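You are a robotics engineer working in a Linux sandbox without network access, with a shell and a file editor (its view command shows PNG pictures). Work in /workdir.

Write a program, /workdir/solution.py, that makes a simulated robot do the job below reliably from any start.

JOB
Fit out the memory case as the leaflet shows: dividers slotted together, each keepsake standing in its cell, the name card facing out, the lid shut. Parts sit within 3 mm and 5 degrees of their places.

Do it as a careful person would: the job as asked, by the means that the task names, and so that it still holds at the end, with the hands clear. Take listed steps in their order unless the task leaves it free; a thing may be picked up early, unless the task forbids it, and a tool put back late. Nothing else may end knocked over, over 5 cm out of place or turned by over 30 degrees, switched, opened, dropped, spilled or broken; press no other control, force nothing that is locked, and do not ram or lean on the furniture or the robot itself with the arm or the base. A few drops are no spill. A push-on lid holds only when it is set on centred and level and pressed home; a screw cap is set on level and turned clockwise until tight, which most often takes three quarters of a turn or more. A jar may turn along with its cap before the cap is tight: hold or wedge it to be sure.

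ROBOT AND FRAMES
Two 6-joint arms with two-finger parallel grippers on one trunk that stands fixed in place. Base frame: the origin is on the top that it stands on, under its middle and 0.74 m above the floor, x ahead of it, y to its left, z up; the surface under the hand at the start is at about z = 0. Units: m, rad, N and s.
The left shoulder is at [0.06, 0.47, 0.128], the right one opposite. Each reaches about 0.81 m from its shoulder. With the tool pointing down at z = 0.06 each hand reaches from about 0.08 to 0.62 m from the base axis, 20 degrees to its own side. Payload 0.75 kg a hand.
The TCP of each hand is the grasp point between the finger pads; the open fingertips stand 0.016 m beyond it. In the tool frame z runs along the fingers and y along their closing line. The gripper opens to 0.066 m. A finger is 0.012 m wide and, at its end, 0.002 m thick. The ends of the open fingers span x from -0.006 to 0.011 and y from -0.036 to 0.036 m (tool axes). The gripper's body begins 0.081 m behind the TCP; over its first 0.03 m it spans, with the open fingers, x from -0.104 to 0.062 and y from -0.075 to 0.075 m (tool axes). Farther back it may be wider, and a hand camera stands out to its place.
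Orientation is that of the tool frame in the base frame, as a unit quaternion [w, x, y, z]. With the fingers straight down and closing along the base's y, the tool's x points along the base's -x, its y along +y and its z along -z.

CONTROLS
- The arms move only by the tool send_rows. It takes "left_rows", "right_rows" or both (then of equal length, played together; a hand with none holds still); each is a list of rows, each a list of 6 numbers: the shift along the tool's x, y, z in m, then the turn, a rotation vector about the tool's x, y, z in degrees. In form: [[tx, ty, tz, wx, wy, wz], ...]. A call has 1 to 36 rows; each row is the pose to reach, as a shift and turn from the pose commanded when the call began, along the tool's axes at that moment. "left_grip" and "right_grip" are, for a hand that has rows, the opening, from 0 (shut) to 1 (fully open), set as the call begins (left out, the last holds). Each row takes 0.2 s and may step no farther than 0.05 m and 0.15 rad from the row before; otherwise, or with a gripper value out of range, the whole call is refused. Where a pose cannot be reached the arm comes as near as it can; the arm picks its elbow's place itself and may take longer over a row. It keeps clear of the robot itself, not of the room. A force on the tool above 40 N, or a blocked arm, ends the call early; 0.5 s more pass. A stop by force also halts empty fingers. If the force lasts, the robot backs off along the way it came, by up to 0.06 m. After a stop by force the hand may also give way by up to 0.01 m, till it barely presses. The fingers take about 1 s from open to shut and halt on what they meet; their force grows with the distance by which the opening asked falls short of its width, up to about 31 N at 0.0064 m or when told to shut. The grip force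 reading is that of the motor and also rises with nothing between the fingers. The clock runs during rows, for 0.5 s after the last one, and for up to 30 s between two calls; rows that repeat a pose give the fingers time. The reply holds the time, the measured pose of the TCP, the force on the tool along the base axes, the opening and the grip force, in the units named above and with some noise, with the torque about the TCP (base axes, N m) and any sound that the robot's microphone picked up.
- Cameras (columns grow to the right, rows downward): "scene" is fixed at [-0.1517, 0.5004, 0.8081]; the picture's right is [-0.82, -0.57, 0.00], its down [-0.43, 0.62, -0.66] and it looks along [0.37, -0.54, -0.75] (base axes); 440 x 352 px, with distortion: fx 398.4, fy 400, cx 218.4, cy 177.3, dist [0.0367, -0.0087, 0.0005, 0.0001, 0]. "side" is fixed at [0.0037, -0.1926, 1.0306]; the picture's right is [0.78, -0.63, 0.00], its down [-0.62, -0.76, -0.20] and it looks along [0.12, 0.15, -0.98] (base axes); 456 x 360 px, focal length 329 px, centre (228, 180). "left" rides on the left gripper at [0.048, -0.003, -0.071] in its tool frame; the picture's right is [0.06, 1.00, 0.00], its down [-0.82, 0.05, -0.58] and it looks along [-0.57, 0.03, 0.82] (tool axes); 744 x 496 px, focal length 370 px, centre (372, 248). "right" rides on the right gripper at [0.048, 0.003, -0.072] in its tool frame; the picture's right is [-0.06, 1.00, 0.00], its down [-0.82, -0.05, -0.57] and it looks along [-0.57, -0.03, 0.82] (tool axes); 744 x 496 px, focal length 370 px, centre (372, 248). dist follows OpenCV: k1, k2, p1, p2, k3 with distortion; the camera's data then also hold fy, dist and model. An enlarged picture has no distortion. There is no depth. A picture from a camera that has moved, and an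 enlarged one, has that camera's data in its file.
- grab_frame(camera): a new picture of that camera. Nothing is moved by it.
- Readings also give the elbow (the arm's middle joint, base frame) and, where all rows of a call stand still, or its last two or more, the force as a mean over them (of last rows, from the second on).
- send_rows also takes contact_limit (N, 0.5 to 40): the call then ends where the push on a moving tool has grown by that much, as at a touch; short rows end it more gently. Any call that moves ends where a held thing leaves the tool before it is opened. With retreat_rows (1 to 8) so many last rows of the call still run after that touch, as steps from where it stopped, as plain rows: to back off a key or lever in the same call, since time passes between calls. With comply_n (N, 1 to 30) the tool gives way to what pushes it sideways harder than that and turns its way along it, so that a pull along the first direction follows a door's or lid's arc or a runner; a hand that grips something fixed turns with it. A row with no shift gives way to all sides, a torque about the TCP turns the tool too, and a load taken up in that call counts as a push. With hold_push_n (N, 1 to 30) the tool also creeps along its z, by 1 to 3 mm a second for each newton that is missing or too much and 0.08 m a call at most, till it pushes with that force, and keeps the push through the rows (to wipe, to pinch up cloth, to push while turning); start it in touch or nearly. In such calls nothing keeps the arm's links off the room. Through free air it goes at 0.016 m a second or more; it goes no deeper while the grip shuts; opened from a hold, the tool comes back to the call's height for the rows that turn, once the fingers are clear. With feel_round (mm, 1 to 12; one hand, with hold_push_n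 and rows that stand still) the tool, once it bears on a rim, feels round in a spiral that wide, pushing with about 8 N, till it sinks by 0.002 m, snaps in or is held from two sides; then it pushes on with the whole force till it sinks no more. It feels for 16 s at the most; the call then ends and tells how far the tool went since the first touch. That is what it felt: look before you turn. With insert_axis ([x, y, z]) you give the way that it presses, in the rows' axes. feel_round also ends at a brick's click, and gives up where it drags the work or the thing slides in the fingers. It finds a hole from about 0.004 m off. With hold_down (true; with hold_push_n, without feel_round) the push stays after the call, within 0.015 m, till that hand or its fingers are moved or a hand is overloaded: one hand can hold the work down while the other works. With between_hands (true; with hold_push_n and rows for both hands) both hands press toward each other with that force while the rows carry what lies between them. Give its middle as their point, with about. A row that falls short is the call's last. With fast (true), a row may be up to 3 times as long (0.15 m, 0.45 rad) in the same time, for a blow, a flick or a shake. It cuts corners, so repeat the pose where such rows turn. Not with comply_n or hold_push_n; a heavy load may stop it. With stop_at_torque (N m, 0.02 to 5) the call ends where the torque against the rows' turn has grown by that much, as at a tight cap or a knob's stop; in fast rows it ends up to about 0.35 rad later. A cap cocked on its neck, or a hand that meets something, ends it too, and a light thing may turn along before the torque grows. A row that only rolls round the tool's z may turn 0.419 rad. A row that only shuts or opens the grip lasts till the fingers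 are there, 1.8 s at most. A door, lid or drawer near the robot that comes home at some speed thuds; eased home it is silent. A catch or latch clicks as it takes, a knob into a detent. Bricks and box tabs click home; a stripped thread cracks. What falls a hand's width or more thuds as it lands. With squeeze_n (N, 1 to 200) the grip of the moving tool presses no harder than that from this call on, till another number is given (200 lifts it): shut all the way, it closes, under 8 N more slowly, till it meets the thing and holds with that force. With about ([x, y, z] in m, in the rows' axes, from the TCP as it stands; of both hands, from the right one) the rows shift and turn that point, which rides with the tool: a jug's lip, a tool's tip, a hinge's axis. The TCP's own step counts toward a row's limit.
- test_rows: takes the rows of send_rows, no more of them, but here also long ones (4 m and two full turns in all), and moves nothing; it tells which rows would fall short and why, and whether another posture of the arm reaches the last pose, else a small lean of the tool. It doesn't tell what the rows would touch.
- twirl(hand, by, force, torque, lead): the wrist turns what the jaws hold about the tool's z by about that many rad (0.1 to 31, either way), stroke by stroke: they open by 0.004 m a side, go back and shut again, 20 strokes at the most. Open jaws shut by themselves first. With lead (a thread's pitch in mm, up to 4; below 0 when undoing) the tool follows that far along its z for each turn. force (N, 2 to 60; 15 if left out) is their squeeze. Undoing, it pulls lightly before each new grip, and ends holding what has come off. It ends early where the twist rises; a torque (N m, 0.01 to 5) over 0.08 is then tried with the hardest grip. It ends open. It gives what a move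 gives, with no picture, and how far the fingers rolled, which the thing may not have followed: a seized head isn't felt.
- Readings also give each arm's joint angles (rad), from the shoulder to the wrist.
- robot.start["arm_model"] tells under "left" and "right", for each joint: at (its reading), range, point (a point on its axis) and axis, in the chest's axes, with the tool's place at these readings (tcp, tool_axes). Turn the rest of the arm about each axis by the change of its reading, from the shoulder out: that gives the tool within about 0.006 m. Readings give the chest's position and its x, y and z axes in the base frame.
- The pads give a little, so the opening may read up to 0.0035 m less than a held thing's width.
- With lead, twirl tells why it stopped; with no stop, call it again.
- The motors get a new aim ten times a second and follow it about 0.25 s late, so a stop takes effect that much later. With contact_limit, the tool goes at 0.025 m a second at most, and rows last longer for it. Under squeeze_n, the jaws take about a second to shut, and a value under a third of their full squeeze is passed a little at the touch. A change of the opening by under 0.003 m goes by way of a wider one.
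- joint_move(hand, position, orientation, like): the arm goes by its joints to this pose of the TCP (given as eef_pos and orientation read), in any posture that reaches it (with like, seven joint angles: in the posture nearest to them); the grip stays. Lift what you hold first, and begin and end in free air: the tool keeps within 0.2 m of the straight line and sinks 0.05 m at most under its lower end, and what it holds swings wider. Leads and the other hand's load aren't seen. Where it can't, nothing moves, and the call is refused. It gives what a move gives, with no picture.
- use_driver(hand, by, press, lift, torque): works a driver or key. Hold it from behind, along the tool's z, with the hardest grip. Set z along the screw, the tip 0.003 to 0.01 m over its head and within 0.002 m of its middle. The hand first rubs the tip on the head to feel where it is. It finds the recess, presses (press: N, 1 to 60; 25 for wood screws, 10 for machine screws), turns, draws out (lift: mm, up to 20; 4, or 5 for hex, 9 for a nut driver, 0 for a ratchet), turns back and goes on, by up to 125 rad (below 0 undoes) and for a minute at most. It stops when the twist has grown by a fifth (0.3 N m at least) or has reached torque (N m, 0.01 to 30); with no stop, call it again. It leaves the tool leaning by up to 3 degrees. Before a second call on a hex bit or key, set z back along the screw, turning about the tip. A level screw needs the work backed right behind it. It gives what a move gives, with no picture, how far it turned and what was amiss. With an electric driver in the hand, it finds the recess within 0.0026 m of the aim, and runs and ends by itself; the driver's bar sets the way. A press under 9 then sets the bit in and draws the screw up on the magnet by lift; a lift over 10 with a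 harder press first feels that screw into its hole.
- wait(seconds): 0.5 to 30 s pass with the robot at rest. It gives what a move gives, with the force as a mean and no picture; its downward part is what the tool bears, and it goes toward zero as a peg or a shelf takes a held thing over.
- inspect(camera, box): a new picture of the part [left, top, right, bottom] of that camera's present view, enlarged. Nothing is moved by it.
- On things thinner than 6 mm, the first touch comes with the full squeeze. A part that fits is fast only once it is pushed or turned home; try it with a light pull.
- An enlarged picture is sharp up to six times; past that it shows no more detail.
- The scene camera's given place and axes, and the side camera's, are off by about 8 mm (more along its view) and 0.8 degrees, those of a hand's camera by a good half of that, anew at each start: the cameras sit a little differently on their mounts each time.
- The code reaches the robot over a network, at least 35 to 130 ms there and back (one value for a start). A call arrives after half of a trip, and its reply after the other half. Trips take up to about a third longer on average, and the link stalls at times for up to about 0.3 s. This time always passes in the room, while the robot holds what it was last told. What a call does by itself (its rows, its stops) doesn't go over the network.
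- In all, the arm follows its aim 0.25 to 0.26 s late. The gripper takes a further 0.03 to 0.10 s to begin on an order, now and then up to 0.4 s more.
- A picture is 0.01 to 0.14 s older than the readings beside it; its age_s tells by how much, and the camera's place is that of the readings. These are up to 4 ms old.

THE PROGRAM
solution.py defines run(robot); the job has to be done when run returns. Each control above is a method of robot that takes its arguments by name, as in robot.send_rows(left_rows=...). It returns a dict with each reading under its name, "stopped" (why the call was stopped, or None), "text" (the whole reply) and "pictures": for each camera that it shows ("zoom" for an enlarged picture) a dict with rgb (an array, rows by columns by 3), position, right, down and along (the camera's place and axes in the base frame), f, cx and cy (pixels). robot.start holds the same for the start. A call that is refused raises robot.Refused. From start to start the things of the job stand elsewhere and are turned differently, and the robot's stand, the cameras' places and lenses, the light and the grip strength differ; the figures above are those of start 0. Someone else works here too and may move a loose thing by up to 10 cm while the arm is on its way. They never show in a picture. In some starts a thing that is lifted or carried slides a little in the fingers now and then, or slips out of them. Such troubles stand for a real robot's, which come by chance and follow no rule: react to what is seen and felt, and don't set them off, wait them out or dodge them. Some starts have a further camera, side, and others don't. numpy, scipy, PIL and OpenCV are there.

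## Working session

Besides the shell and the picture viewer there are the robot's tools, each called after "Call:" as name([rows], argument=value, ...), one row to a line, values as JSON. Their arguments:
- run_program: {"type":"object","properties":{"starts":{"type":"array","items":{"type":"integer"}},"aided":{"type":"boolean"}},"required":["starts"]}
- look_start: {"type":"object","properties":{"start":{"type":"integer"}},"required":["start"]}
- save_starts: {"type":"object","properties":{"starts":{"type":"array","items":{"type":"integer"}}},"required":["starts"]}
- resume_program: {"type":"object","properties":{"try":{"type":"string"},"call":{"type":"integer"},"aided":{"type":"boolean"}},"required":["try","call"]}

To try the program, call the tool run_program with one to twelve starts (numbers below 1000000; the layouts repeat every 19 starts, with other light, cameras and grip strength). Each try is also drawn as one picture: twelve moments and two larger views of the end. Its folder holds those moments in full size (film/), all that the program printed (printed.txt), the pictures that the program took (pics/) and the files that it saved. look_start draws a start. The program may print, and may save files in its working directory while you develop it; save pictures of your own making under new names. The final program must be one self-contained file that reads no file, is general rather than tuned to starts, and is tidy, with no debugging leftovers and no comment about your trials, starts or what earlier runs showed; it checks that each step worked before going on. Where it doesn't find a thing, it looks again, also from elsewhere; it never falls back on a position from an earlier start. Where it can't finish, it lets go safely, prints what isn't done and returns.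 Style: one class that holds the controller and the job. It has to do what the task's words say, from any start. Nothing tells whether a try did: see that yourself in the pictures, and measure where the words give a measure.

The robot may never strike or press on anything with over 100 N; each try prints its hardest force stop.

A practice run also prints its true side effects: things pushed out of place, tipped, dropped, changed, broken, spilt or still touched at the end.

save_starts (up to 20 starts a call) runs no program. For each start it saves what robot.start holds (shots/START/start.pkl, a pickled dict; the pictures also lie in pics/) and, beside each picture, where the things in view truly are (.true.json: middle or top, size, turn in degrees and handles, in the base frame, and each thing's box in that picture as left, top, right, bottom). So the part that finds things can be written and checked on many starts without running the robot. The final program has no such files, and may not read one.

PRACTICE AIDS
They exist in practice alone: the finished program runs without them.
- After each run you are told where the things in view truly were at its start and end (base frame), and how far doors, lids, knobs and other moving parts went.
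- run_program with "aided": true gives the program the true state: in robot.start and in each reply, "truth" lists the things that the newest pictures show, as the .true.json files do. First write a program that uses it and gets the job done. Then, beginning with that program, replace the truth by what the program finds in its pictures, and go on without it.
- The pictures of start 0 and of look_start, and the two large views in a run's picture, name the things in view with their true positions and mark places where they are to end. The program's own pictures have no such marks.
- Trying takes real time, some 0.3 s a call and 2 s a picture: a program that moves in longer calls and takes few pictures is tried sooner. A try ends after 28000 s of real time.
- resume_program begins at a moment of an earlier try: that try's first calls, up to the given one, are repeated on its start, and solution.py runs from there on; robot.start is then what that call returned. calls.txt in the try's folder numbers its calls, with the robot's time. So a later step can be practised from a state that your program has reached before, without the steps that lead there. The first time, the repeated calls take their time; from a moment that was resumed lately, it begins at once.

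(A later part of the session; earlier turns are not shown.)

Call:
run_program(starts=[6000,6001,6002,6003,6004,6005], aided=true)

```text
start 6000: the program ran to its end; ended at 1718 s after 674 calls; force stops 0; side effects: none; picture: runs/029_start6000/film.png
truly, at the start (base frame, m): long divider middle [0.185, 0.245, 0.021], turned -90.0 degrees; short divider middle [0.185, -0.245, 0.021], turned -90.0 degrees; long divider middle [0.232, 0.245, 0.021], turned -90.0 degrees; short divider middle [0.232, -0.245, 0.021], turned -90.0 degrees; model lighthouse middle [0.52, -0.257, 0.016], turned 127.0 degrees; little sand jar middle [0.139, 0.022, 0.019], turned 111.0 degrees; sea urchin shell middle [0.412, 0.08, 0.017], turned 170.0 degrees; pocket compass middle [0.41, -0.299, 0.013], turned 21.0 degrees; beach pebble middle [0.412, -0.056, 0.016], turned -110.0 degrees; model buoy middle [0.346, -0.388, 0.021], turned -22.0 degrees; kite string reel middle [0.304, -0.272, 0.019], turned 57.0 degrees; larch cone middle [0.101, -0.183, 0.016], turned 89.0 degrees; green-topped film tub middle [0.103, 0.095, 0.015], turned -165.0 degrees; glazed lid middle [0.336, 0.291, 0.021], turned -88.0 degrees; seaside name card middle [0.285, -0.21, 0.022], turned -90.0 degrees; memory case middle [0.262, -0.015, 0.028], turned -90.0 degrees
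truly, at the end (base frame, m): long divider middle [0.238, -0.013, 0.026], turned -90.0 degrees; short divider middle [0.264, -0.05, 0.026], turned -180.0 degrees; long divider middle [0.29, -0.014, 0.026], turned -90.0 degrees; short divider middle [0.264, 0.022, 0.026], turned 179.0 degrees; model lighthouse middle [0.316, 0.059, 0.027], turned 22.0 degrees; little sand jar middle [0.316, -0.014, 0.027], turned 64.0 degrees; sea urchin shell middle [0.318, -0.103, 0.022], turned -135.0 degrees; pocket compass middle [0.317, -0.078, 0.027], turned 4.0 degrees; beach pebble middle [0.263, -0.014, 0.021], turned -155.0 degrees; model buoy middle [0.264, -0.086, 0.026], turned -57.0 degrees; kite string reel middle [0.213, 0.058, 0.024], turned 27.0 degrees; larch cone middle [0.211, -0.015, 0.023], turned -164.0 degrees; green-topped film tub middle [0.211, -0.085, 0.026], turned 100.0 degrees; glazed lid middle [0.336, 0.291, 0.021], turned -88.0 degrees; seaside name card middle [0.285, -0.21, 0.022], turned -90.0 degrees; cream keepsake tray middle [0.402, 0.74, 0.013], turned -90.0 degrees
 tilt 0 31.6 [1.0, 3.1, 7.6] call 577
   sight v167 moved 2.7 off 2.6 me [-54.   3.  27.] tilt 0 | true [-55.   0.  23.] tilt 112 yaw -165.0 
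   plan 26s right  lean 0 to [-53.   1.  11.] tilt 0
   sight v168 moved 0.2 off 2.5 me [-54.   3.  27.] tilt 0 | true [-55.   0.  23.] tilt 112 yaw -165.0 
   sight v169 moved 0.1 off 2.6 me [-53.   3.  27.] tilt 0 | true [-55.   0.  23.] tilt 112 yaw -165.0 
   grasp right 31.6 of 30.0 13.1 [ 0.47 -0.41 -0.21 -0.05  0.15 -0.22] pitch 0 call 589
   put [-0.1  0.3  0.1] tilt 0 31.6 [-0.8, -1.0, 4.3] call 598
   sight v171 moved 3.0 off 3.0 me [-55.   3.  27.] tilt 0 | true [-55.   0.  23.] tilt 112 yaw -165.0 
   plan 34s right  lean 0 to [-53.   1.  11.] tilt 0
   sight v172 moved 0.2 off 2.8 me [-54.   3.  27.] tilt 0 | true [-55.   0.  23.] tilt 112 yaw -165.0 
   sight v173 moved 0.1 off 2.7 me [-54.   3.  27.] tilt 0 | true [-55.   0.  23.] tilt 112 yaw -165.0 
   grasp right 31.6 of 30.0 12.2 [-0.17 -0.36  1.09 -0.03 -0.22  0.13] pitch 0 call 609
   put [-0.   0.  -0.2] tilt 0 31.6 [-0.2, -1.6, 6.7] call 615
   sight v175 moved 2.7 off 2.7 me [-54.   3.  27.] tilt 0 | true [-54.   0.  23.] tilt 112 yaw -164.0 
   plan 41s right  lean 0 to [-53.   1.  11.] tilt 0
   sight v176 moved 0.0 off 2.6 me [-54.   3.  27.] tilt 0 | true [-54.   0.  23.] tilt 112 yaw -164.0 
   sight v177 moved 0.1 off 2.6 me [-53.   3.  27.] tilt 0 | true [-54.   0.  23.] tilt 112 yaw -164.0 
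sand jar call 623 t 1605.8
   sight v178 moved 0.5 off 0.1 ([-0.4, 0.4, 0.0], 'tilt', 0) 
   sight v179 moved 0.2 off 0.3 ([-0.6, 0.4, 0.0], 'tilt', 0) 
pebble call 627 t 1619.3
   sight v180 moved 0.4 off 1.3 ([-0.0, 0.1, 0.0], 'tilt', 0) 
   sight v181 moved 0.2 off 1.1 ([-0.2, -0.0, 0.0], 'tilt', 0) 
film tub call 631 t 1639.2
   sight v182 moved 0.3 off 211.6 ([0.1, 0.3, 0.0], 'tilt', 0) 
   sight v183 moved 0.0 off 211.6 ([0.1, 0.3, 0.0], 'tilt', 0) 
   grasp right 30.0 of 32.4 12.5 [ 0.3  -0.26  0.4  -0.02 -0.19  0.07] pitch 0 call 642
   put [-0.5  0.3 -0.9] tilt 0 29.8 [-1.0, 0.2, 2.7] call 649
   sight v185 moved 1.6 off 1.6 ([-0.6, -0.3, 0.0], 'tilt', 0) 
   sight v186 moved 0.1 off 1.6 ([-0.5, -0.2, 0.0], 'tilt', 0) 
   sight v187 moved 0.1 off 1.6 ([-0.6, -0.2, 0.0], 'tilt', 0) 
   grasp right 30.0 of 32.4 16.2 [-0.11 -0.1  -0.17  0.02  0.04 -0.  ] pitch 0 call 660
   put [-0.8  0.2 -0.3] tilt 0 29.8 [-0.8, -0.1, 7.2] call 669
   sight v189 moved 1.2 off 1.1 ([-0.4, -0.0, 0.0], 'tilt', 0) 
calls 674 views 189 robot time 1717.9 real 4807

start 6001: the program ran to its end; ended at 2423 s after 843 calls; force stops 8, the hardest at 60 N; side effects: none; picture: runs/029_start6001/film.png
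truly, at the start (base frame, m): long divider middle [0.185, 0.195, 0.021], turned -90.0 degrees; short divider middle [0.185, -0.295, 0.021], turned -90.0 degrees; long divider middle [0.232, 0.195, 0.021], turned -90.0 degrees; short divider middle [0.232, -0.295, 0.021], turned -90.0 degrees; model lighthouse middle [0.315, -0.263, 0.022], turned -14.0 degrees; little sand jar middle [0.093, -0.217, 0.016], turned 30.0 degrees; sea urchin shell middle [0.42, 0.001, 0.017], turned -92.0 degrees; pocket compass middle [0.369, -0.418, 0.013], turned 149.0 degrees; beach pebble middle [0.438, -0.07, 0.016], turned -39.0 degrees; model buoy middle [0.285, -0.435, 0.021], turned -15.0 degrees; kite string reel middle [0.361, -0.338, 0.019], turned -105.0 degrees; larch cone middle [0.024, -0.307, 0.016], turned 148.0 degrees; green-topped film tub middle [0.516, -0.338, 0.015], turned 127.0 degrees; glazed lid middle [0.358, 0.2, 0.021], turned -90.0 degrees; seaside name card middle [0.285, -0.26, 0.022], turned -90.0 degrees; folded cream baby top middle [0.402, 0.686, 0.034], turned -89.0 degrees
truly, at the end (base frame, m): long divider middle [0.24, -0.065, 0.026], turned -90.0 degrees; short divider middle [0.266, -0.1, 0.026], turned 180.0 degrees; long divider middle [0.292, -0.065, 0.026], turned -90.0 degrees; short divider middle [0.266, -0.029, 0.026], turned 180.0 degrees; model lighthouse middle [0.319, 0.009, 0.027], turned -28.0 degrees; little sand jar middle [0.317, -0.064, 0.027], turned -45.0 degrees; sea urchin shell middle [0.322, -0.015, 0.027], turned -178.0 degrees; pocket compass middle [0.273, -0.01, 0.018], turned 117.0 degrees; beach pebble middle [0.259, 0.023, 0.021], turned 81.0 degrees; model buoy middle [0.258, -0.118, 0.026], turned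 -29.0 degrees; kite string reel middle [0.213, 0.007, 0.024], turned -135.0 degrees; larch cone middle [0.214, -0.065, 0.027], turned 81.0 degrees; green-topped film tub middle [0.271, -0.154, 0.027], turned -169.0 degrees; glazed lid middle [0.359, 0.199, 0.021], turned -90.0 degrees; seaside name card middle [0.286, -0.261, 0.022], turned -90.0 degrees; folded cream baby top middle [0.402, 0.686, 0.034], turned -89.0 degrees
cannot be taken.
   plan 16s right  lean 9 to [ 100. -170.   10.] tilt 15
   sight v208 moved 3.6 off 53.1 me [  2. -81.  30.] tilt 74 | true [  2. -80.  27.] tilt 88 yaw -165.0 
   sight v209 moved 1.9 off 52.4 me [  1. -81.  31.] tilt 71 | true [  2. -80.  27.] tilt 88 yaw -165.0 
   grasp right 25.9 of 32.4 12.9 [ 3.72 -0.5   5.63  0.44 -0.88 -0.25] pitch 70 call 767
   [call 768 ended early: stopped in row 2 (right hand): the held thing left the tool; the commanded pose is now the measured one ]
Mishap: the film tub slipped out of the fingers.
GAVE UP film tub Trouble('too many mishaps with the film tub')
buoy call 771 t 2141.7
   no plan 34s v209
   sight v210 moved 3.7 off 21.8 ([0.6, -1.0, 0.0], 'tilt', 0) 
   sight v211 moved 0.1 off 21.8 ([0.4, -1.1, 0.0], 'tilt', 0) 
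   drag right [  8. -19.  -0.] call 776
   sight v212 moved 16.4 off 21.4 me [ -9. -51.  26.] tilt 0 | true [ -8. -52.  26.] tilt 0 yaw -27.0 
   no plan 36s v212
   sight v213 moved 0.2 off 21.2 me [ -8. -52.  26.] tilt 0 | true [ -8. -52.  26.] tilt 0 yaw -27.0 
   sight v214 moved 0.0 off 21.2 me [ -8. -52.  26.] tilt 0 | true [ -8. -52.  26.] tilt 0 yaw -27.0 
   drag right [  9. -23.  -0.] call 791
   sight v215 moved 19.7 off 21.2 me [ -9. -52.  26.] tilt 0 | true [ -8. -53.  26.] tilt 0 yaw -27.0 
   no plan 36s v215
   sight v216 moved 0.1 off 21.1 me [ -9. -52.  26.] tilt 0 | true [ -8. -53.  26.] tilt 0 yaw -27.0 
   sight v217 moved 0.1 off 21.1 me [ -8. -52.  26.] tilt 0 | true [ -8. -53.  26.] tilt 0 yaw -27.0 
   drag right [ 10. -23.  -0.] call 805
   sight v218 moved 19.4 off 21.1 me [ -9. -52.  26.] tilt 0 | true [ -8. -53.  26.] tilt 0 yaw -23.0 
   no plan 44s v218
   sight v219 moved 0.2 off 21.0 me [ -9. -52.  26.] tilt 0 | true [ -8. -53.  26.] tilt 0 yaw -23.0 
   sight v220 moved 0.1 off 20.9 me [ -9. -52.  26.] tilt 0 | true [ -8. -53.  26.] tilt 0 yaw -23.0 
   drag right [ 10. -22.  -0.] call 819
   sight v221 moved 19.8 off 21.3 me [ -9. -52.  26.] tilt 0 | true [ -8. -53.  26.] tilt 0 yaw -26.0 
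   no plan 37s v221
   sight v222 moved 0.2 off 21.1 me [ -8. -52.  26.] tilt 0 | true [ -8. -53.  26.] tilt 0 yaw -26.0 
   sight v223 moved 0.0 off 21.1 me [ -8. -52.  26.] tilt 0 | true [ -8. -53.  26.] tilt 0 yaw -26.0 
   drag right [ 10. -23.  -0.] call 834
   sight v224 moved 19.6 off 21.1 me [ -8. -52.  26.] tilt 0 | true [ -7. -53.  26.] tilt 0 yaw -29.0 
   no plan 35s v224
GAVE UP buoy KeyError('no plan')
calls 843 views 224 robot time 2423.3 real 9610

start 6002: the program ran to its end; ended at 6126 s after 1479 calls; force stops 40, the hardest at 61 N; side effects: none; picture: runs/029_start6002/film.png
truly, at the start (base frame, m): long divider middle [0.185, 0.245, 0.021], turned -90.0 degrees; short divider middle [0.185, -0.245, 0.021], turned -90.0 degrees; long divider middle [0.232, 0.245, 0.021], turned -90.0 degrees; short divider middle [0.232, -0.245, 0.021], turned -90.0 degrees; model lighthouse middle [0.438, -0.044, 0.022], turned 82.0 degrees; little sand jar middle [-0.01, -0.212, 0.016], turned -55.0 degrees; sea urchin shell middle [0.381, 0.169, 0.017], turned -45.0 degrees; pocket compass middle [0.251, -0.353, 0.013], turned -8.0 degrees; beach pebble middle [0.433, -0.272, 0.016], turned 88.0 degrees; model buoy middle [0.378, -0.404, 0.017], turned 42.0 degrees; kite string reel middle [0.387, -0.087, 0.019], turned 147.0 degrees; larch cone middle [0.414, 0.005, 0.022], turned -123.0 degrees; green-topped film tub middle [0.031, 0.12, 0.015], turned -139.0 degrees; glazed lid middle [0.386, 0.321, 0.021], turned 9.0 degrees; seaside name card middle [0.285, -0.21, 0.022], turned -90.0 degrees; memory case middle [0.262, -0.015, 0.028], turned -90.0 degrees
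truly, at the end (base frame, m): long divider middle [0.157, 0.067, 0.032], turned -114.0 degrees; short divider middle [0.165, 0.023, 0.03], turned 155.0 degrees; long divider middle [0.204, 0.044, 0.032], turned -114.0 degrees; short divider middle [0.195, 0.088, 0.033], turned 155.0 degrees; model lighthouse middle [0.257, 0.093, 0.035], turned 89.0 degrees; little sand jar middle [0.051, 0.071, 0.016], turned 102.0 degrees; sea urchin shell middle [0.197, -0.032, 0.024], turned 155.0 degrees; pocket compass middle [0.214, 0.132, 0.027], turned -85.0 degrees; beach pebble middle [0.178, 0.054, 0.026], turned 111.0 degrees; model buoy middle [0.162, -0.001, 0.029], turned 34.0 degrees; kite string reel middle [0.205, 0.102, 0.034], turned 65.0 degrees; larch cone middle [0.301, -0.053, 0.022], turned -154.0 degrees; green-topped film tub middle [0.021, 0.071, 0.015], turned -120.0 degrees; glazed lid middle [0.431, 0.27, 0.021], turned -4.0 degrees; seaside name card middle [0.079, -0.17, 0.022], turned -121.0 degrees; folded cream baby top middle [0.402, 0.736, 0.034], turned -89.0 degrees
 tilt 0
   spot v524 right UNLOCATED [('lighthouse', True, 'me [144.  42.  25.] tilt 49 | true [ -8. 108.  35.] tilt 3 yaw 89.0')] 8s
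   sight v524 moved inf off 94.3 me [144.  42.  25.] tilt 49 | true [ -8. 108.  35.] tilt 3 yaw 89.0 UNLOCATED
Mishap: the lighthouse cannot be taken.
   plan 1s left  lean 43 to [52. 72. 11.] tilt 0
   spot v525 left UNLOCATED [('lighthouse', True, 'me [163.  70.  25.] tilt 35 | true [ -8. 108.  35.] tilt 3 yaw 89.0')] 2s
   sight v525 moved inf off 118.7 me [163.  70.  25.] tilt 35 | true [ -8. 108.  35.] tilt 3 yaw 89.0 UNLOCATED
   plan 3s left  lean 35 to [52. 72. 11.] tilt 0
   spot v526 left UNLOCATED [('lighthouse', False, 'me [53. 72. 27.] tilt None | true [ -8. 108.  35.] tilt 3 yaw 89.0')] 9s
   spot v529 left UNLOCATED [('lighthouse', True, 'me [166.  96.  17.] tilt 102 | true [ -8. 108.  35.] tilt 3 yaw 89.0')] 8s
   sight v529 moved inf off 108.9 me [166.  96.  17.] tilt 102 | true [ -8. 108.  35.] tilt 3 yaw 89.0 UNLOCATED
   plan 2s left  lean 42 to [145.  50.   9.] tilt 15
   spot v530 left UNLOCATED [('lighthouse', True, 'me [159.  87.  24.] tilt 57 | true [ -8. 108.  35.] tilt 3 yaw 89.0')] 3s
   sight v530 moved inf off 119.0 me [159.  87.  24.] tilt 57 | true [ -8. 108.  35.] tilt 3 yaw 89.0 UNLOCATED
   plan 2s left  lean 32 to [145.  50.   6.] tilt 0
   spot v531 left UNLOCATED [('lighthouse', False, 'me [53. 72. 27.] tilt None | true [ -8. 108.  35.] tilt 3 yaw 89.0')] 9s
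   spot v534 left UNLOCATED [('lighthouse', False, 'me [53. 72. 27.] tilt None | true [ -8. 108.  35.] tilt 3 yaw 89.0')] 10s
   spot v535 left UNLOCATED [('lighthouse', True, 'me [ -9. 121.  56.] tilt 31 | true [ -8. 108.  35.] tilt 3 yaw 89.0')] 4s
   sight v535 moved inf off 87.5 me [ -9. 121.  56.] tilt 31 | true [ -8. 108.  35.] tilt 3 yaw 89.0 UNLOCATED
   plan 3s left  lean 24 to [52. 72. 11.] tilt 0
   sight v536 moved 15.1 off 88.5 me [-11. 112.  69.] tilt 31 | true [ -8. 108.  35.] tilt 3 yaw 89.0 UNLOCATED
   plan 3s left  lean 31 to [52. 72. 11.] tilt 0
   sight v537 moved 9.2 off 92.4 me [-16. 108.  69.] tilt 38 | true [ -8. 108.  35.] tilt 3 yaw 89.0 UNLOCATED
   sight v538 moved 4.8 off 88.4 me [-14. 104.  67.] tilt 36 | true [ -8. 108.  35.] tilt 3 yaw 89.0 UNLOCATED
   grasp left 0.0 of 20.8 18.0 [ 0.55  0.22  0.29  0.19 -0.01  0.03] pitch 0 call 1475
Mishap: the lighthouse is not between the fingers.
GAVE UP lighthouse Trouble('too many mishaps with the lighthouse')
calls 1479 views 538 robot time 6126.1 real 16587

start 6003: the program ran to its end; ended at 1750 s after 695 calls; force stops 1, the hardest at 45 N; side effects: none; picture: runs/029_start6003/film.png
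truly, at the start (base frame, m): long divider middle [0.135, 0.245, 0.021], turned -90.0 degrees; short divider middle [0.135, -0.245, 0.021], turned -90.0 degrees; long divider middle [0.182, 0.245, 0.021], turned -90.0 degrees; short divider middle [0.182, -0.245, 0.021], turned -90.0 degrees; model lighthouse middle [0.089, 0.011, 0.019], turned 39.0 degrees; little sand jar middle [0.481, -0.291, 0.016], turned -20.0 degrees; sea urchin shell middle [0.359, -0.052, 0.017], turned 22.0 degrees; pocket compass middle [0.31, -0.171, 0.013], turned -147.0 degrees; beach pebble middle [0.335, -0.265, 0.016], turned -60.0 degrees; model buoy middle [0.384, -0.109, 0.021], turned -154.0 degrees; kite string reel middle [0.415, -0.381, 0.016], turned 14.0 degrees; larch cone middle [0.043, -0.194, 0.016], turned 129.0 degrees; green-topped film tub middle [0.37, 0.076, 0.021], turned 44.0 degrees; glazed lid middle [0.308, 0.25, 0.021], turned -90.0 degrees; seaside name card middle [0.235, -0.21, 0.022], turned -90.0 degrees; memory case leaflet middle [0.53, -0.014, 0.133], turned -88.0 degrees
truly, at the end (base frame, m): long divider middle [0.189, -0.015, 0.026], turned -90.0 degrees; short divider middle [0.215, -0.05, 0.026], turned -180.0 degrees; long divider middle [0.241, -0.015, 0.026], turned -90.0 degrees; short divider middle [0.215, 0.022, 0.026], turned -180.0 degrees; model lighthouse middle [0.057, -0.084, 0.016], turned -113.0 degrees; little sand jar middle [0.267, -0.013, 0.027], turned 27.0 degrees; sea urchin shell middle [0.262, -0.103, 0.022], turned -55.0 degrees; pocket compass middle [0.273, -0.07, 0.018], turned -105.0 degrees; beach pebble middle [0.215, -0.014, 0.021], turned -90.0 degrees; model buoy middle [0.215, -0.087, 0.026], turned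 99.0 degrees; kite string reel middle [0.163, 0.059, 0.024], turned 9.0 degrees; larch cone middle [0.163, -0.014, 0.027], turned 98.0 degrees; green-topped film tub middle [0.164, -0.087, 0.026], turned 104.0 degrees; glazed lid middle [0.308, 0.25, 0.021], turned -90.0 degrees; seaside name card middle [0.235, -0.21, 0.022], turned -90.0 degrees; pink twine spool middle [0.575, -0.55, 0.025], turned 90.0 degrees
 30.2 12.8 [ 0.34 -0.39  1.16 -0.26 -0.09 -0.02] pitch 0 call 587
   put [ 0.4  0.5 -0. ] tilt 0 26.2 [1.6, 6.7, 8.5] call 596
   sight v186 moved 1.2 off 1.1 ([-0.6, 0.1, 0.0], 'tilt', 0) 
larch cone call 600 t 1503.1
   sight v187 moved 0.3 off 216.6 ([0.3, -0.2, 0.0], 'tilt', 0) 
   sight v188 moved 0.2 off 216.6 ([0.5, -0.2, 0.0], 'tilt', 0) 
   grasp right 28.5 of 30.0 13.0 [ 0.19  0.37 -0.73  0.12 -0.05  0.17] pitch 0 call 609
   DROP larch cone over pebble [ -5. -11.   0.] call 611
Mishap: the larch cone slipped out of the fingers.
   spot v191 right  [('larch cone', True, 'me [-10. -21.  40.] tilt 57 | true [ -8. -20.  39.] tilt 97 yaw -118.0')] 18s
   plan 57s right  lean 10 to [145.  -0.   6.] tilt 0
   sight v192 moved 7.8 off 63.9 me [ -9. -20.  42.] tilt 61 | true [ -8. -20.  39.] tilt 97 yaw -118.0 
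   plan 43s right  lean 21 to [145.  -0.   6.] tilt 0
   sight v193 moved 8.9 off 67.7 me [ -9. -20.  40.] tilt 89 | true [ -8. -20.  39.] tilt 97 yaw -118.0 
   plan 55s right  lean 34 to [ -56. -230.    6.] tilt 0
   sight v194 moved 1.0 off 67.6 me [ -9. -20.  40.] tilt 91 | true [ -8. -20.  39.] tilt 97 yaw -118.0 
   sight v195 moved 1.3 off 68.2 me [ -9. -20.  39.] tilt 93 | true [ -8. -20.  39.] tilt 97 yaw -118.0 
   grasp right 28.1 of 30.0 13.0 [-0.25  0.01 -0.27  0.04  0.06 -0.19] pitch 56 call 630
   put [  -3.4 -230.2   -5.6] tilt 6 28.1 [-2.9, -2.7, 9.2] call 638
   plan 1s right  lean 0 to [-53.   1.  11.] tilt 0
   sight v197 moved 1.0 off 231.4 me [ -57. -230.   22.] tilt 0 | true [ -57. -230.   22.] tilt 0 yaw 159.0 
   sight v198 moved 0.1 off 231.5 me [ -57. -230.   22.] tilt 0 | true [ -57. -230.   22.] tilt 0 yaw 159.0 
   grasp right 28.9 of 30.0 12.8 [-1.7   1.15  1.2   0.37  0.31  0.1 ] pitch 0 call 654
   put [ 0.3 -0.7 -0.9] tilt 1 28.5 [0.3, 1.2, 2.7] call 660
   sight v200 moved 1.1 off 0.7 me [-52.   1.  27.] tilt 0 | true [-52.   1.  27.] tilt 0 yaw 98.0 
pebble call 664 t 1680.2
   sight v201 moved 0.9 off 1.2 ([-0.5, -0.9, 0.0], 'tilt', 0) 
   sight v202 moved 0.2 off 1.2 ([-0.3, -1.0, 0.0], 'tilt', 0) 
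film tub call 668 t 1708.8
   sight v203 moved 0.9 off 263.4 ([-0.5, 0.5, 0.0], 'tilt', 0) 
   sight v204 moved 0.8 off 263.6 ([-0.1, -0.3, 0.0], 'tilt', 0) 
   grasp left 30.0 of 32.4 13.6 [ 0.77 -1.05  0.41 -0.14 -0.32  0.03] pitch 0 call 681
   put [-0.2 -0.3  0.2] tilt 0 30.0 [1.9, -12.2, 4.9] call 690
   sight v206 moved 1.1 off 1.2 ([0.5, -0.4, 0.0], 'tilt', 0) 
calls 695 views 206 robot time 1750.0 real 4335

start 6004: the program ran to its end; ended at 10214 s after 2963 calls; force stops 41, the hardest at 52 N; side effects: none; picture: runs/029_start6004/film.png
truly, at the start (base frame, m): long divider middle [0.185, 0.245, 0.021], turned -90.0 degrees; short divider middle [0.185, -0.245, 0.021], turned -90.0 degrees; long divider middle [0.232, 0.245, 0.021], turned -90.0 degrees; short divider middle [0.232, -0.245, 0.021], turned -90.0 degrees; model lighthouse middle [0.137, -0.149, 0.018], turned 13.0 degrees; little sand jar middle [0.265, -0.319, 0.022], turned 72.0 degrees; sea urchin shell middle [0.402, 0.091, 0.017], turned -29.0 degrees; pocket compass middle [0.384, -0.34, 0.013], turned 33.0 degrees; beach pebble middle [0.138, 0.045, 0.012], turned 6.0 degrees; model buoy middle [0.163, -0.35, 0.021], turned 86.0 degrees; kite string reel middle [0.324, -0.279, 0.019], turned 2.0 degrees; larch cone middle [0.238, -0.383, 0.022], turned -100.0 degrees; green-topped film tub middle [0.064, 0.143, 0.015], turned -105.0 degrees; glazed lid middle [0.358, 0.25, 0.021], turned -90.0 degrees; seaside name card middle [0.285, -0.21, 0.022], turned -90.0 degrees; memory case middle [0.262, -0.015, 0.028], turned -90.0 degrees
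truly, at the end (base frame, m): long divider middle [0.235, -0.104, 0.032], turned -91.0 degrees; short divider middle [0.203, -0.054, 0.041], turned -91.0 degrees; long divider middle [0.291, -0.105, 0.043], turned -89.0 degrees; short divider middle [0.203, -0.034, 0.042], turned -91.0 degrees; model lighthouse middle [0.313, -0.013, 0.028], turned -153.0 degrees; little sand jar middle [0.316, -0.119, 0.033], turned 51.0 degrees; sea urchin shell middle [0.316, -0.04, 0.024], turned -124.0 degrees; pocket compass middle [0.268, -0.018, 0.019], turned 27.0 degrees; beach pebble middle [0.27, -0.108, 0.027], turned 6.0 degrees; model buoy middle [0.263, -0.157, 0.035], turned 20.0 degrees; kite string reel middle [0.203, -0.012, 0.027], turned -3.0 degrees; larch cone middle [0.08, 0.006, 0.012], turned -56.0 degrees; green-topped film tub middle [0.272, -0.058, 0.03], turned 7.0 degrees; glazed lid middle [0.367, 0.215, 0.021], turned -90.0 degrees; seaside name card middle [0.296, -0.25, 0.022], turned -90.0 degrees; folded cream baby top middle [0.403, 0.736, 0.034], turned -89.0 degrees
. -170.   10.] tilt 15
   sight v665 moved 32.0 off 83.9 me [-12. -17.  53.] tilt 139 | true [  7. -43.  30.] tilt 91 yaw 7.0 UNLOCATED
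   plan 60s right  lean 43 to [-160.  -70.   10.] tilt 45
   sight v666 moved 12.1 off 77.7 me [-14. -16.  45.] tilt 139 | true [  7. -43.  30.] tilt 91 yaw 7.0 UNLOCATED
   plan 51s left  lean 39 to [-160.   70.   10.] tilt 45
   sight v667 moved 37.8 off 83.5 me [  3. -33.  54.] tilt 104 | true [  7. -43.  30.] tilt 91 yaw 7.0 UNLOCATED
Mishap: the film tub cannot be taken.
GAVE UP film tub Trouble('too many mishaps with the film tub')
buoy call 2903 t 9921.4
   no plan 93s v667
   sight v668 moved 10.8 off 68.5 me [ -17. -124.   65.] tilt 26 | true [  -2. -142.   35.] tilt 3 yaw 20.0 UNLOCATED
   no plan 157s v668
   sight v669 moved 1.3 off 69.0 me [ -18. -124.   64.] tilt 26 | true [  -2. -142.   35.] tilt 3 yaw 20.0 UNLOCATED
   sight v670 moved 2.5 off 68.7 me [ -17. -125.   63.] tilt 25 | true [  -2. -142.   35.] tilt 3 yaw 20.0 UNLOCATED
   drag right [ -9. -29.  -0.] call 2913
   sight v671 moved 25.8 off 66.8 me [ -18. -126.   63.] tilt 15 | true [  -2. -142.   35.] tilt 3 yaw 20.0 UNLOCATED
   no plan 111s v671
   sight v672 moved 4.9 off 69.3 me [ -18. -125.   65.] tilt 25 | true [  -2. -142.   35.] tilt 3 yaw 20.0 UNLOCATED
   sight v673 moved 3.8 off 70.1 me [ -19. -124.   65.] tilt 29 | true [  -2. -142.   35.] tilt 3 yaw 20.0 UNLOCATED
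   drag right [ -9. -29.  -0.] call 2927
   sight v674 moved 24.2 off 69.7 me [ -19. -125.   64.] tilt 26 | true [  -2. -142.   35.] tilt 3 yaw 20.0 UNLOCATED
   no plan 136s v674
   sight v675 moved 2.5 off 68.9 me [ -17. -124.   65.] tilt 25 | true [  -2. -142.   35.] tilt 3 yaw 20.0 UNLOCATED
   sight v676 moved 3.2 off 68.6 me [ -18. -126.   63.] tilt 24 | true [  -2. -142.   35.] tilt 3 yaw 20.0 UNLOCATED
   drag right [ -9. -29.  -0.] call 2941
   sight v677 moved 26.2 off 66.2 me [ -19. -127.   62.] tilt 12 | true [  -2. -142.   35.] tilt 3 yaw 20.0 UNLOCATED
   no plan 88s v677
   sight v678 moved 6.7 off 69.2 me [ -18. -125.   65.] tilt 25 | true [  -2. -142.   35.] tilt 3 yaw 20.0 UNLOCATED
   sight v679 moved 4.9 off 69.3 me [ -19. -122.   65.] tilt 31 | true [  -2. -142.   35.] tilt 3 yaw 20.0 UNLOCATED
   drag right [ -9. -29.  -0.] call 2955
   sight v680 moved 24.3 off 69.2 me [ -19. -123.   65.] tilt 28 | true [  -2. -142.   35.] tilt 3 yaw 20.0 UNLOCATED
   no plan 176s v680
GAVE UP buoy KeyError('no plan')
calls 2963 views 680 robot time 10213.7 real 23064

start 6005: the program ran to its end; ended at 2188 s after 825 calls; force stops 0; side effects: none; picture: runs/029_start6005/film.png
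truly, at the start (base frame, m): long divider middle [0.185, 0.245, 0.021], turned -90.0 degrees; short divider middle [0.185, -0.245, 0.021], turned -90.0 degrees; long divider middle [0.232, 0.245, 0.021], turned -90.0 degrees; short divider middle [0.232, -0.245, 0.021], turned -90.0 degrees; model lighthouse middle [0.287, -0.309, 0.022], turned -104.0 degrees; little sand jar middle [0.045, -0.159, 0.016], turned 151.0 degrees; sea urchin shell middle [0.339, -0.173, 0.017], turned 20.0 degrees; pocket compass middle [0.439, -0.18, 0.013], turned -63.0 degrees; beach pebble middle [0.412, -0.056, 0.016], turned -110.0 degrees; model buoy middle [0.448, -0.247, 0.021], turned -68.0 degrees; kite string reel middle [0.341, -0.245, 0.019], turned 14.0 degrees; larch cone middle [0.421, -0.342, 0.022], turned -21.0 degrees; green-topped film tub middle [0.09, 0.063, 0.015], turned -133.0 degrees; glazed lid middle [0.358, 0.25, 0.021], turned -90.0 degrees; seaside name card middle [0.285, -0.21, 0.022], turned -90.0 degrees; memory case middle [0.262, -0.015, 0.028], turned -90.0 degrees
truly, at the end (base frame, m): long divider middle [0.239, -0.017, 0.026], turned -90.0 degrees; short divider middle [0.265, -0.053, 0.026], turned -180.0 degrees; long divider middle [0.291, -0.017, 0.026], turned -90.0 degrees; short divider middle [0.265, 0.019, 0.026], turned -180.0 degrees; model lighthouse middle [0.317, 0.055, 0.027], turned -154.0 degrees; little sand jar middle [0.326, -0.001, 0.025], turned 156.0 degrees; sea urchin shell middle [0.316, -0.088, 0.022], turned -40.0 degrees; pocket compass middle [0.258, 0.072, 0.018], turned -115.0 degrees; beach pebble middle [0.311, -0.032, 0.021], turned -121.0 degrees; model buoy middle [0.265, -0.087, 0.026], turned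 -127.0 degrees; kite string reel middle [0.257, 0.04, 0.026], turned 94.0 degrees; larch cone middle [0.213, -0.017, 0.027], turned -24.0 degrees; green-topped film tub middle [0.213, -0.088, 0.026], turned 153.0 degrees; glazed lid middle [0.358, 0.25, 0.021], turned -90.0 degrees; seaside name card middle [0.285, -0.21, 0.022], turned -90.0 degrees; folded cream baby top middle [0.402, 0.736, 0.034], turned -89.0 degrees
the compass.
   spot v192 left  [('compass', True, 'me [ 76. 262.  52.] tilt 45 | true [-7. 88. 18.] tilt 0 yaw -115.0')] 4s
   no plan 318s v192
   spot v193 left  [('compass', False, 'me [0. 0. 7.] tilt None | true [-7. 88. 18.] tilt 0 yaw -115.0')] 3s
   spot v196 left  [('compass', False, 'me [0. 0. 7.] tilt None | true [-7. 88. 18.] tilt 0 yaw -115.0')] 3s
   spot v197 left  [('compass', False, 'me [0. 0. 7.] tilt None | true [-7. 88. 18.] tilt 0 yaw -115.0')] 4s
   spot v198 left  [('compass', False, 'me [0. 0. 7.] tilt None | true [-7. 88. 18.] tilt 0 yaw -115.0')] 3s
   spot v199 left  [('compass', True, 'me [-7. 88. 18.] tilt 0 | true [-7. 88. 18.] tilt 0 yaw -115.0')] 10s
   sight v199 moved inf off 17.8 me [-7. 88. 18.] tilt 0 | true [-7. 88. 18.] tilt 0 yaw -115.0 
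   no plan 46s v199
   aside reel False
Mishap: no hand can get at the compass.
   spot v202 left  [('compass', True, 'me [-7. 88. 18.] tilt 0 | true [-7. 88. 18.] tilt 0 yaw -115.0')] 4s
   no plan 36s v202
GAVE UP compass KeyError('no plan')
larch cone call 730 t 2004.6
   sight v203 moved 0.1 off 386.5 ([-0.0, -0.2, 0.0], 'tilt', 0) 
   sight v204 moved 0.1 off 386.7 ([-0.1, -0.0, 0.0], 'tilt', 0) 
   grasp right 28.8 of 30.0 12.8 [ 0.12  0.39  0.47  0.03  0.18 -0.03] pitch 0 call 740
   put [ 0.1 -0.8 -0.2] tilt 0 28.5 [0.6, 1.4, 7.4] call 752
   sight v206 moved 1.0 off 1.0 ([0.7, -0.6, 0.0], 'tilt', 0) 
film tub call 756 t 2066.6
   sight v207 moved 0.5 off 194.4 ([-0.8, 0.3, 0.0], 'tilt', 0) 
   sight v208 moved 0.1 off 194.3 ([-0.7, 0.4, 0.0], 'tilt', 0) 
   grasp right 30.0 of 32.4 13.1 [ 0.02 -1.27 -2.21 -0.5  -0.    0.06] pitch 0 call 766
   put [ 0.4 -0.6 -1. ] tilt 1 30.0 [0.8, 1.8, 8.1] call 778
   sight v210 moved 4.0 off 3.8 ([-0.2, 0.1, 0.0], 'tilt', 0) 
   sight v211 moved 0.0 off 3.8 ([-0.2, 0.1, 0.0], 'tilt', 0) 
   sight v212 moved 0.1 off 3.8 ([-0.2, 0.2, 0.0], 'tilt', 0) 
   grasp right 30.0 of 32.4 12.3 [ 0.29 -0.43 -0.46 -0.09  0.19 -0.29] pitch 0 call 791
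   put [-0.6 -0.7  0.3] tilt 1 30.0 [-0.7, 0.3, 7.3] call 799
   sight v214 moved 2.1 off 1.9 ([-0.4, -0.1, 0.0], 'tilt', 0) 
   sight v215 moved 0.1 off 1.8 ([-0.5, -0.1, 0.0], 'tilt', 0) 
   sight v216 moved 0.1 off 1.8 ([-0.5, 0.0, 0.0], 'tilt', 0) 
   grasp right 30.0 of 32.4 12.9 [-0.69 -0.48  0.11 -0.19  0.2   0.12] pitch 0 call 813
   put [0.3 0.4 0.2] tilt 1 30.0 [-0.5, -1.2, 5.7] call 820
   sight v218 moved 0.2 off 0.2 ([-0.4, 0.1, 0.0], 'tilt', 0) 
calls 825 views 218 robot time 2187.8 real 6638
```

```bash
cd /workdir; nproc; grep -h "^calls" runs/028_*/printed.txt; for s in 6000 6001 6002 6003 6004 6005; do echo == $s; grep -n "DROP\|GAVE UP\|aside.*True" runs/029_start$s/printed.txt | cut -c1-90 | head -14; done; for s in 6001 6002 6004; do echo == $s; grep -n "ended early" runs/029_start$s/printed.txt | grep -v "left the tool" | head -3 | cut -c1-170; done
```

```text
2
calls 511 views 121 robot time 776.4 real 1378
calls 500 views 123 robot time 760.9 real 1326
calls 515 views 117 robot time 758.6 real 1320
calls 518 views 124 robot time 782.3 real 1408
calls 473 views 114 robot time 714.4 real 1258
calls 472 views 114 robot time 734.2 real 1317
calls 298 views 84 robot time 505.8 real 944
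calls 510 views 121 robot time 813.6 real 1437
== 6000
70:   DROP compass over shell [-5. 12.  0.] call 240
110:GAVE UP compass KeyError('no plan')
133:GAVE UP shell KeyError('no plan')
144:   DROP buoy over sand jar [ -4. -13.   0.] call 342
176:   DROP larch cone over pebble [4. 8. 0.] call 456
== 6001
64:   DROP shell over lighthouse [  7. -15.   0.] call 226
86:GAVE UP shell Trouble('too many mishaps with the shell')
119:   DROP pebble over compass [-3. 17.  0.] call 411
153:GAVE UP pebble KeyError('no plan')
183:GAVE UP compass KeyError('no plan')
216:   DROP film tub over buoy [  8. -17.   0.] call 644
296:GAVE UP film tub Trouble('too many mishaps with the film tub')
324:GAVE UP buoy KeyError('no plan')
== 6002
70:   DROP sand jar over lighthouse [  3. -12.   0.] call 211
104:GAVE UP sand jar KeyError('no plan')
110:   aside sand jar True
111:   aside sand jar True
147:   DROP pebble over sand jar [ 7. 19.  0.] call 435
204:   DROP reel over compass [  9. -15.   0.] call 584
259:GAVE UP reel Trouble('too many mishaps with the reel')
342:GAVE UP compass Trouble('too many mishaps with the compass')
431:GAVE UP shell Trouble('too many mishaps with the shell')
530:GAVE UP pebble Trouble('too many mishaps with the pebble')
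614:GAVE UP buoy Trouble('too many mishaps with the buoy')
631:GAVE UP larch cone KeyError('no plan')
649:   aside lighthouse True
650:   aside lighthouse True
== 6003
66:GAVE UP lighthouse Trouble('too many mishaps with the lighthouse')
85:   DROP compass over shell [ 6. 21.  0.] call 271
136:GAVE UP compass KeyError('no plan')
183:GAVE UP shell KeyError('no plan')
194:   DROP buoy over sand jar [-7. 13.  0.] call 474
238:   DROP larch cone over pebble [ -5. -11.   0.] call 611
== 6004
61:   DROP shell over lighthouse [-6. 13.  0.] call 208
143:GAVE UP shell Trouble('too many mishaps with the shell')
367:GAVE UP lighthouse Trouble('too many mishaps with the lighthouse')
500:GAVE UP compass Trouble('too many mishaps with the compass')
591:GAVE UP sand jar Trouble('too many mishaps with the sand jar')
737:GAVE UP pebble Trouble('too many mishaps with the pebble')
864:GAVE UP reel Trouble('too many mishaps with the reel')
899:   aside reel True
900:   aside reel True
904:   aside reel True
908:   aside reel True
912:   aside reel True
914:   aside reel True
916:   aside reel True
== 6005
56:   DROP sand jar over lighthouse [ 4. 19.  0.] call 184
109:   DROP pebble over sand jar [ -3. -20.   0.] call 368
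131:GAVE UP pebble Trouble('too many mishaps with the pebble')
171:GAVE UP sand jar KeyError('no plan')
187:   DROP reel over compass [ -8. -12.   0.] call 595
235:GAVE UP reel KeyError('no plan')
269:GAVE UP compass KeyError('no plan')
== 6001
97:   [call 317 ended early: stopped in row 1 (left hand): the force on the tool passed its limit at 47 N (the readings are from after the stop); the commanded pose is no
244:   [call 702 ended early: stopped in row 1 (right hand): the force on the tool passed its limit at 40 N (the readings are from after the stop); the commanded pose is 
263:   [call 726 ended early: stopped in row 6 (right hand): the force on the tool passed its limit at 46 N (the readings are from after the stop); the commanded pose is 
== 6002
240:   [call 656 ended early: stopped in row 4 (left hand): the force on the tool passed its limit at 42 N (the readings are from after the stop); the commanded pose is n
241:   [call 657 ended early: stopped in row 1 (left hand): the force on the tool passed its limit at 40 N (the readings are from after the stop); the commanded pose is n
242:   [call 658 ended early: stopped in row 1 (left hand): the force on the tool passed its limit at 40 N (the readings are from after the stop); the commanded pose is n
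== 6004
150:   [call 367 ended early: stopped in row 7 (left hand): the force on the tool passed its limit at 40 N (the readings are from after the stop); the commanded pose is n
151:   [call 371 ended early: stopped in row 1 (left hand): the force on the tool passed its limit at 40 N (the readings are from after the stop); the commanded pose is n
169:   [call 461 ended early: stopped in row 1 (left hand): the force on the tool passed its limit at 42 N (the readings are from after the stop); the commanded pose is n
```

```bash
cd /workdir && for s in 6002 6004; do echo == $s; n=$(grep -n "ended early" runs/029_start$s/printed.txt | grep -v "left the tool" | head -1 | cut -d: -f1); sed -n "$((n-7)),$((n+16))p" runs/029_start$s/printed.txt | cut -c1-165; done; grep -h "ended early" runs/02[3-8]_*/printed.txt | grep -v "left the tool" | wc -l; head -22 src/10_head.py
```

```text
== 6002
   spot v178 left UNLOCATED [('reel', True, 'me [-43. 115.  68.] tilt 106 | true [-36.  78.  32.] tilt 89 yaw 43.0')] 3s
   plan 5s right  lean 51 to [-160.    0.    4.] tilt 15
   spot v179 right UNLOCATED [('reel', True, 'me [-36.  76.  24.] tilt 0 | true [-36.  78.  32.] tilt 89 yaw 43.0')] 3s
   sight v179 moved inf off 16.3 me [-36.  76.  24.] tilt 0 | true [-36.  78.  32.] tilt 89 yaw 43.0 UNLOCATED
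   plan 24s left  lean 7 to [-52.  72.  11.] tilt 0
   sight v180 moved 4.0 off 19.3 me [-33.  74.  24.] tilt 0 | true [-36.  78.  32.] tilt 89 yaw 43.0 UNLOCATED
   sight v181 moved 0.7 off 19.2 me [-33.  73.  24.] tilt 0 | true [-35.  77.  32.] tilt 89 yaw 43.0 UNLOCATED
   [call 656 ended early: stopped in row 4 (left hand): the force on the tool passed its limit at 42 N (the readings are from after the stop); the commanded pose is 
   [call 657 ended early: stopped in row 1 (left hand): the force on the tool passed its limit at 40 N (the readings are from after the stop); the commanded pose is 
   [call 658 ended early: stopped in row 1 (left hand): the force on the tool passed its limit at 40 N (the readings are from after the stop); the commanded pose is 
   [call 659 ended early: stopped in row 1 (left hand): the force on the tool passed its limit at 40 N (the readings are from after the stop); the commanded pose is 
   grasp left 0.0 of 30.2 8.4 [ 6.92 -3.49 30.11 -2.25 -1.65  0.32] pitch 7 call 660
Mishap: the reel is not between the fingers.
   spot v184 left UNLOCATED [('reel', True, 'me [-35.  69.  24.] tilt 0 | true [-35.  76.  32.] tilt 89 yaw 43.0')] 3s
   plan 15s right  lean 0 to [-52.  72.  11.] tilt 0
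   sight v185 moved 26.3 off 19.3 me [-43.  75.  39.] tilt 35 | true [-35.  76.  32.] tilt 89 yaw 43.0 UNLOCATED
   plan 11s left  lean 23 to [-52.  72.  11.] tilt 0
   sight v186 moved 25.5 off 17.0 me [-35.  75.  24.] tilt 0 | true [-35.  76.  32.] tilt 89 yaw 43.0 UNLOCATED
   plan 17s left  lean 0 to [-52.  72.  11.] tilt 0
   sight v187 moved 7.4 off 22.2 me [-30.  70.  24.] tilt 0 | true [-35.  76.  32.] tilt 89 yaw 43.0 UNLOCATED
   sight v188 moved 1.7 off 22.3 me [-30.  68.  24.] tilt 0 | true [-35.  74.  32.] tilt 89 yaw 43.0 UNLOCATED
   [call 680 ended early: stopped in row 1 (left hand): the force on the tool passed its limit at 45 N (the readings are from after the stop); the commanded pose is 
   [call 681 ended early: stopped in row 1 (left hand): the force on the tool passed its limit at 40 N (the readings are from after the stop); the commanded pose is 
   [call 682 ended early: stopped in row 1 (left hand): the force on the tool passed its limit at 40 N (the readings are from after the stop); the commanded pose is 
== 6004
GAVE UP shell Trouble('too many mishaps with the shell')
lighthouse call 337 t 973.6
   spot v115 left  ['lighthouse'] 1s
   sight v115 moved inf off 17.2 ([0.0, 0.0, 0.0], 'tilt', 0) 
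   sight v116 moved 0.1 off 17.2 ([0.0, -0.1, 0.0], 'tilt', 0) 
   sight v117 moved 0.1 off 17.1 ([0.1, -0.1, 0.0], 'tilt', 0) 
   grasp left 22.0 of 20.8 12.2 [ 0.04 -3.13  5.54 -0.91 -0.45 -0.21] pitch 15 call 350
   [call 367 ended early: stopped in row 7 (left hand): the force on the tool passed its limit at 40 N (the readings are from after the stop); the commanded pose is 
   [call 371 ended early: stopped in row 1 (left hand): the force on the tool passed its limit at 40 N (the readings are from after the stop); the commanded pose is 
   put [-4.3 -3.7 -1.8] tilt 15 19.7 [-5.9, 3.9, 28.0] call 372
   sight v119 moved 6.5 off 6.6 ([0.5, 0.9, 0.0], 'tilt', 0) 
   sight v120 moved 0.2 off 6.6 ([0.6, 0.8, 0.0], 'tilt', 0) 
   sight v121 moved 0.1 off 6.6 ([0.7, 0.8, 0.0], 'tilt', 0) 
   grasp left 0.0 of 20.8 25.8 [-9.06 -2.62 -1.75  0.29  0.75 -0.79] pitch 0 call 392
Mishap: the lighthouse is not between the fingers.
   spot v124 left  [('lighthouse', True, 'me [57. 62. 27.] tilt 0 | true [57. 62. 27.] tilt 0 yaw -9.0')] 3s
   plan 22s left  lean 0 to [53. 72. 11.] tilt 0
   sight v125 moved 0.3 off 11.6 me [57. 61. 27.] tilt 0 | true [57. 62. 27.] tilt 0 yaw -9.0 UNLOCATED
   sight v126 moved 0.2 off 11.8 me [57. 61. 27.] tilt 0 | true [57. 62. 27.] tilt 0 yaw -9.0 UNLOCATED
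   grasp left 20.0 of 20.8 13.0 [ 0.32  0.29  0.59  0.39 -0.16 -0.18] pitch 0 call 407
   put [-0.8 -2.7  2.4] tilt 1 20.0 [2.4, -9.8, 13.3] call 428
   sight v128 moved 4.1 off 3.9 me [52. 68. 27.] tilt 0 | true [53. 69. 27.] tilt 0 yaw -8.0 
   plan 12s left  lean 0 to [52. 72. 11.] tilt 0
   sight v129 moved 0.2 off 4.0 me [52. 68. 27.] tilt 0 | true [53. 69. 27.] tilt 0 yaw -8.0 
0
"""Fit out the memory case: dividers, keepsakes, name card and lid, in the leaflet's order.

Every picture is matched against a model of the board and its parts. That gives the true
pose of each hand (the motors' readings are off by millimetres) and of each part. While one
hand sets a tight part in, the other watches it. Poses are 4 x 4 matrices in the base frame;
a small change of a pose is a 6-vector: a shift of its origin and a turn about that origin.
"""
import functools
import itertools
from types import SimpleNamespace as NS

import cv2
import numpy as np
from scipy.linalg import block_diag
from scipy.ndimage import gaussian_filter1d
from scipy.spatial.transform import Rotation

MM = 0.001
DEG = np.pi / 180
HANDS = ("left", "right")
OTHER = {"left": "right", "right": "left"}
```

```bash
cd /workdir && n=$(grep -n "^lighthouse call" runs/029_start6003/printed.txt | head -1 | cut -d: -f1); grep -n "spot" runs/029_start6003/printed.txt | head -5 | cut -c1-200; sed -n "$n,67p" runs/029_start6003/printed.txt | cut -c1-185
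```

```text
2:   spot v3 left  ['lid', 'lighthouse', 'shell', 'film tub'] 13s
3:   spot v4 right  ['compass', 'buoy'] 9s
4:   spot v7 left  [] 5s
5:   spot v8 left  ['larch cone'] 2s
6:   spot v9 left  [] 2s
lighthouse call 174 t 265.0
   sight v64 moved 0.3 off 177.8 ([-0.6, -0.1, 0.3], 'tilt', 18) 
   sight v65 moved 0.2 off 177.9 ([-0.5, -0.2, 0.4], 'tilt', 18) 
   grasp right 21.3 of 20.8 13.6 [ 0.74  0.81 -0.86  0.12 -0.15  0.04] pitch 30 call 185
   put [-210.7 -139.8   -9.6] tilt 0 20.5 [-1.9, -0.8, 8.5] call 193
   [call 197 ended early: None right hand out of reach, approached as far as the arm can: row 17 (row 17: the arm would meet the robot's body; short by 0.0 m and 0.14 rad) ]
Mishap: the right hand has no clear way.
   [call 198 ended early: None right hand out of reach, approached as far as the arm can: row 1 (row 1: the arm would meet the robot's body; short by 0.005 m and 0.087 rad) ]
Mishap: the right hand has no clear way.
   [call 199 ended early: None right hand out of reach, approached as far as the arm can: row 1 (row 1: the arm would meet the robot's body; short by 0.005 m and 0.087 rad) ]
Mishap: the right hand has no clear way.
   [call 200 ended early: None right hand out of reach, approached as far as the arm can: row 1 (row 1: the arm would meet the robot's body; short by 0.005 m and 0.087 rad) ]
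Mishap: the right hand has no clear way.
   [call 201 ended early: None right hand out of reach, approached as far as the arm can: row 1 (row 1: the arm would meet the robot's body; short by 0.005 m and 0.087 rad) ]
Mishap: the right hand has no clear way.
   [call 202 ended early: None right hand out of reach, approached as far as the arm can: row 1 (row 1: the arm would meet the robot's body; short by 0.005 m and 0.087 rad) ]
Mishap: the right hand has no clear way.
GAVE UP lighthouse Trouble('too many mishaps with the lighthouse')
sand jar call 202 t 318.0
```

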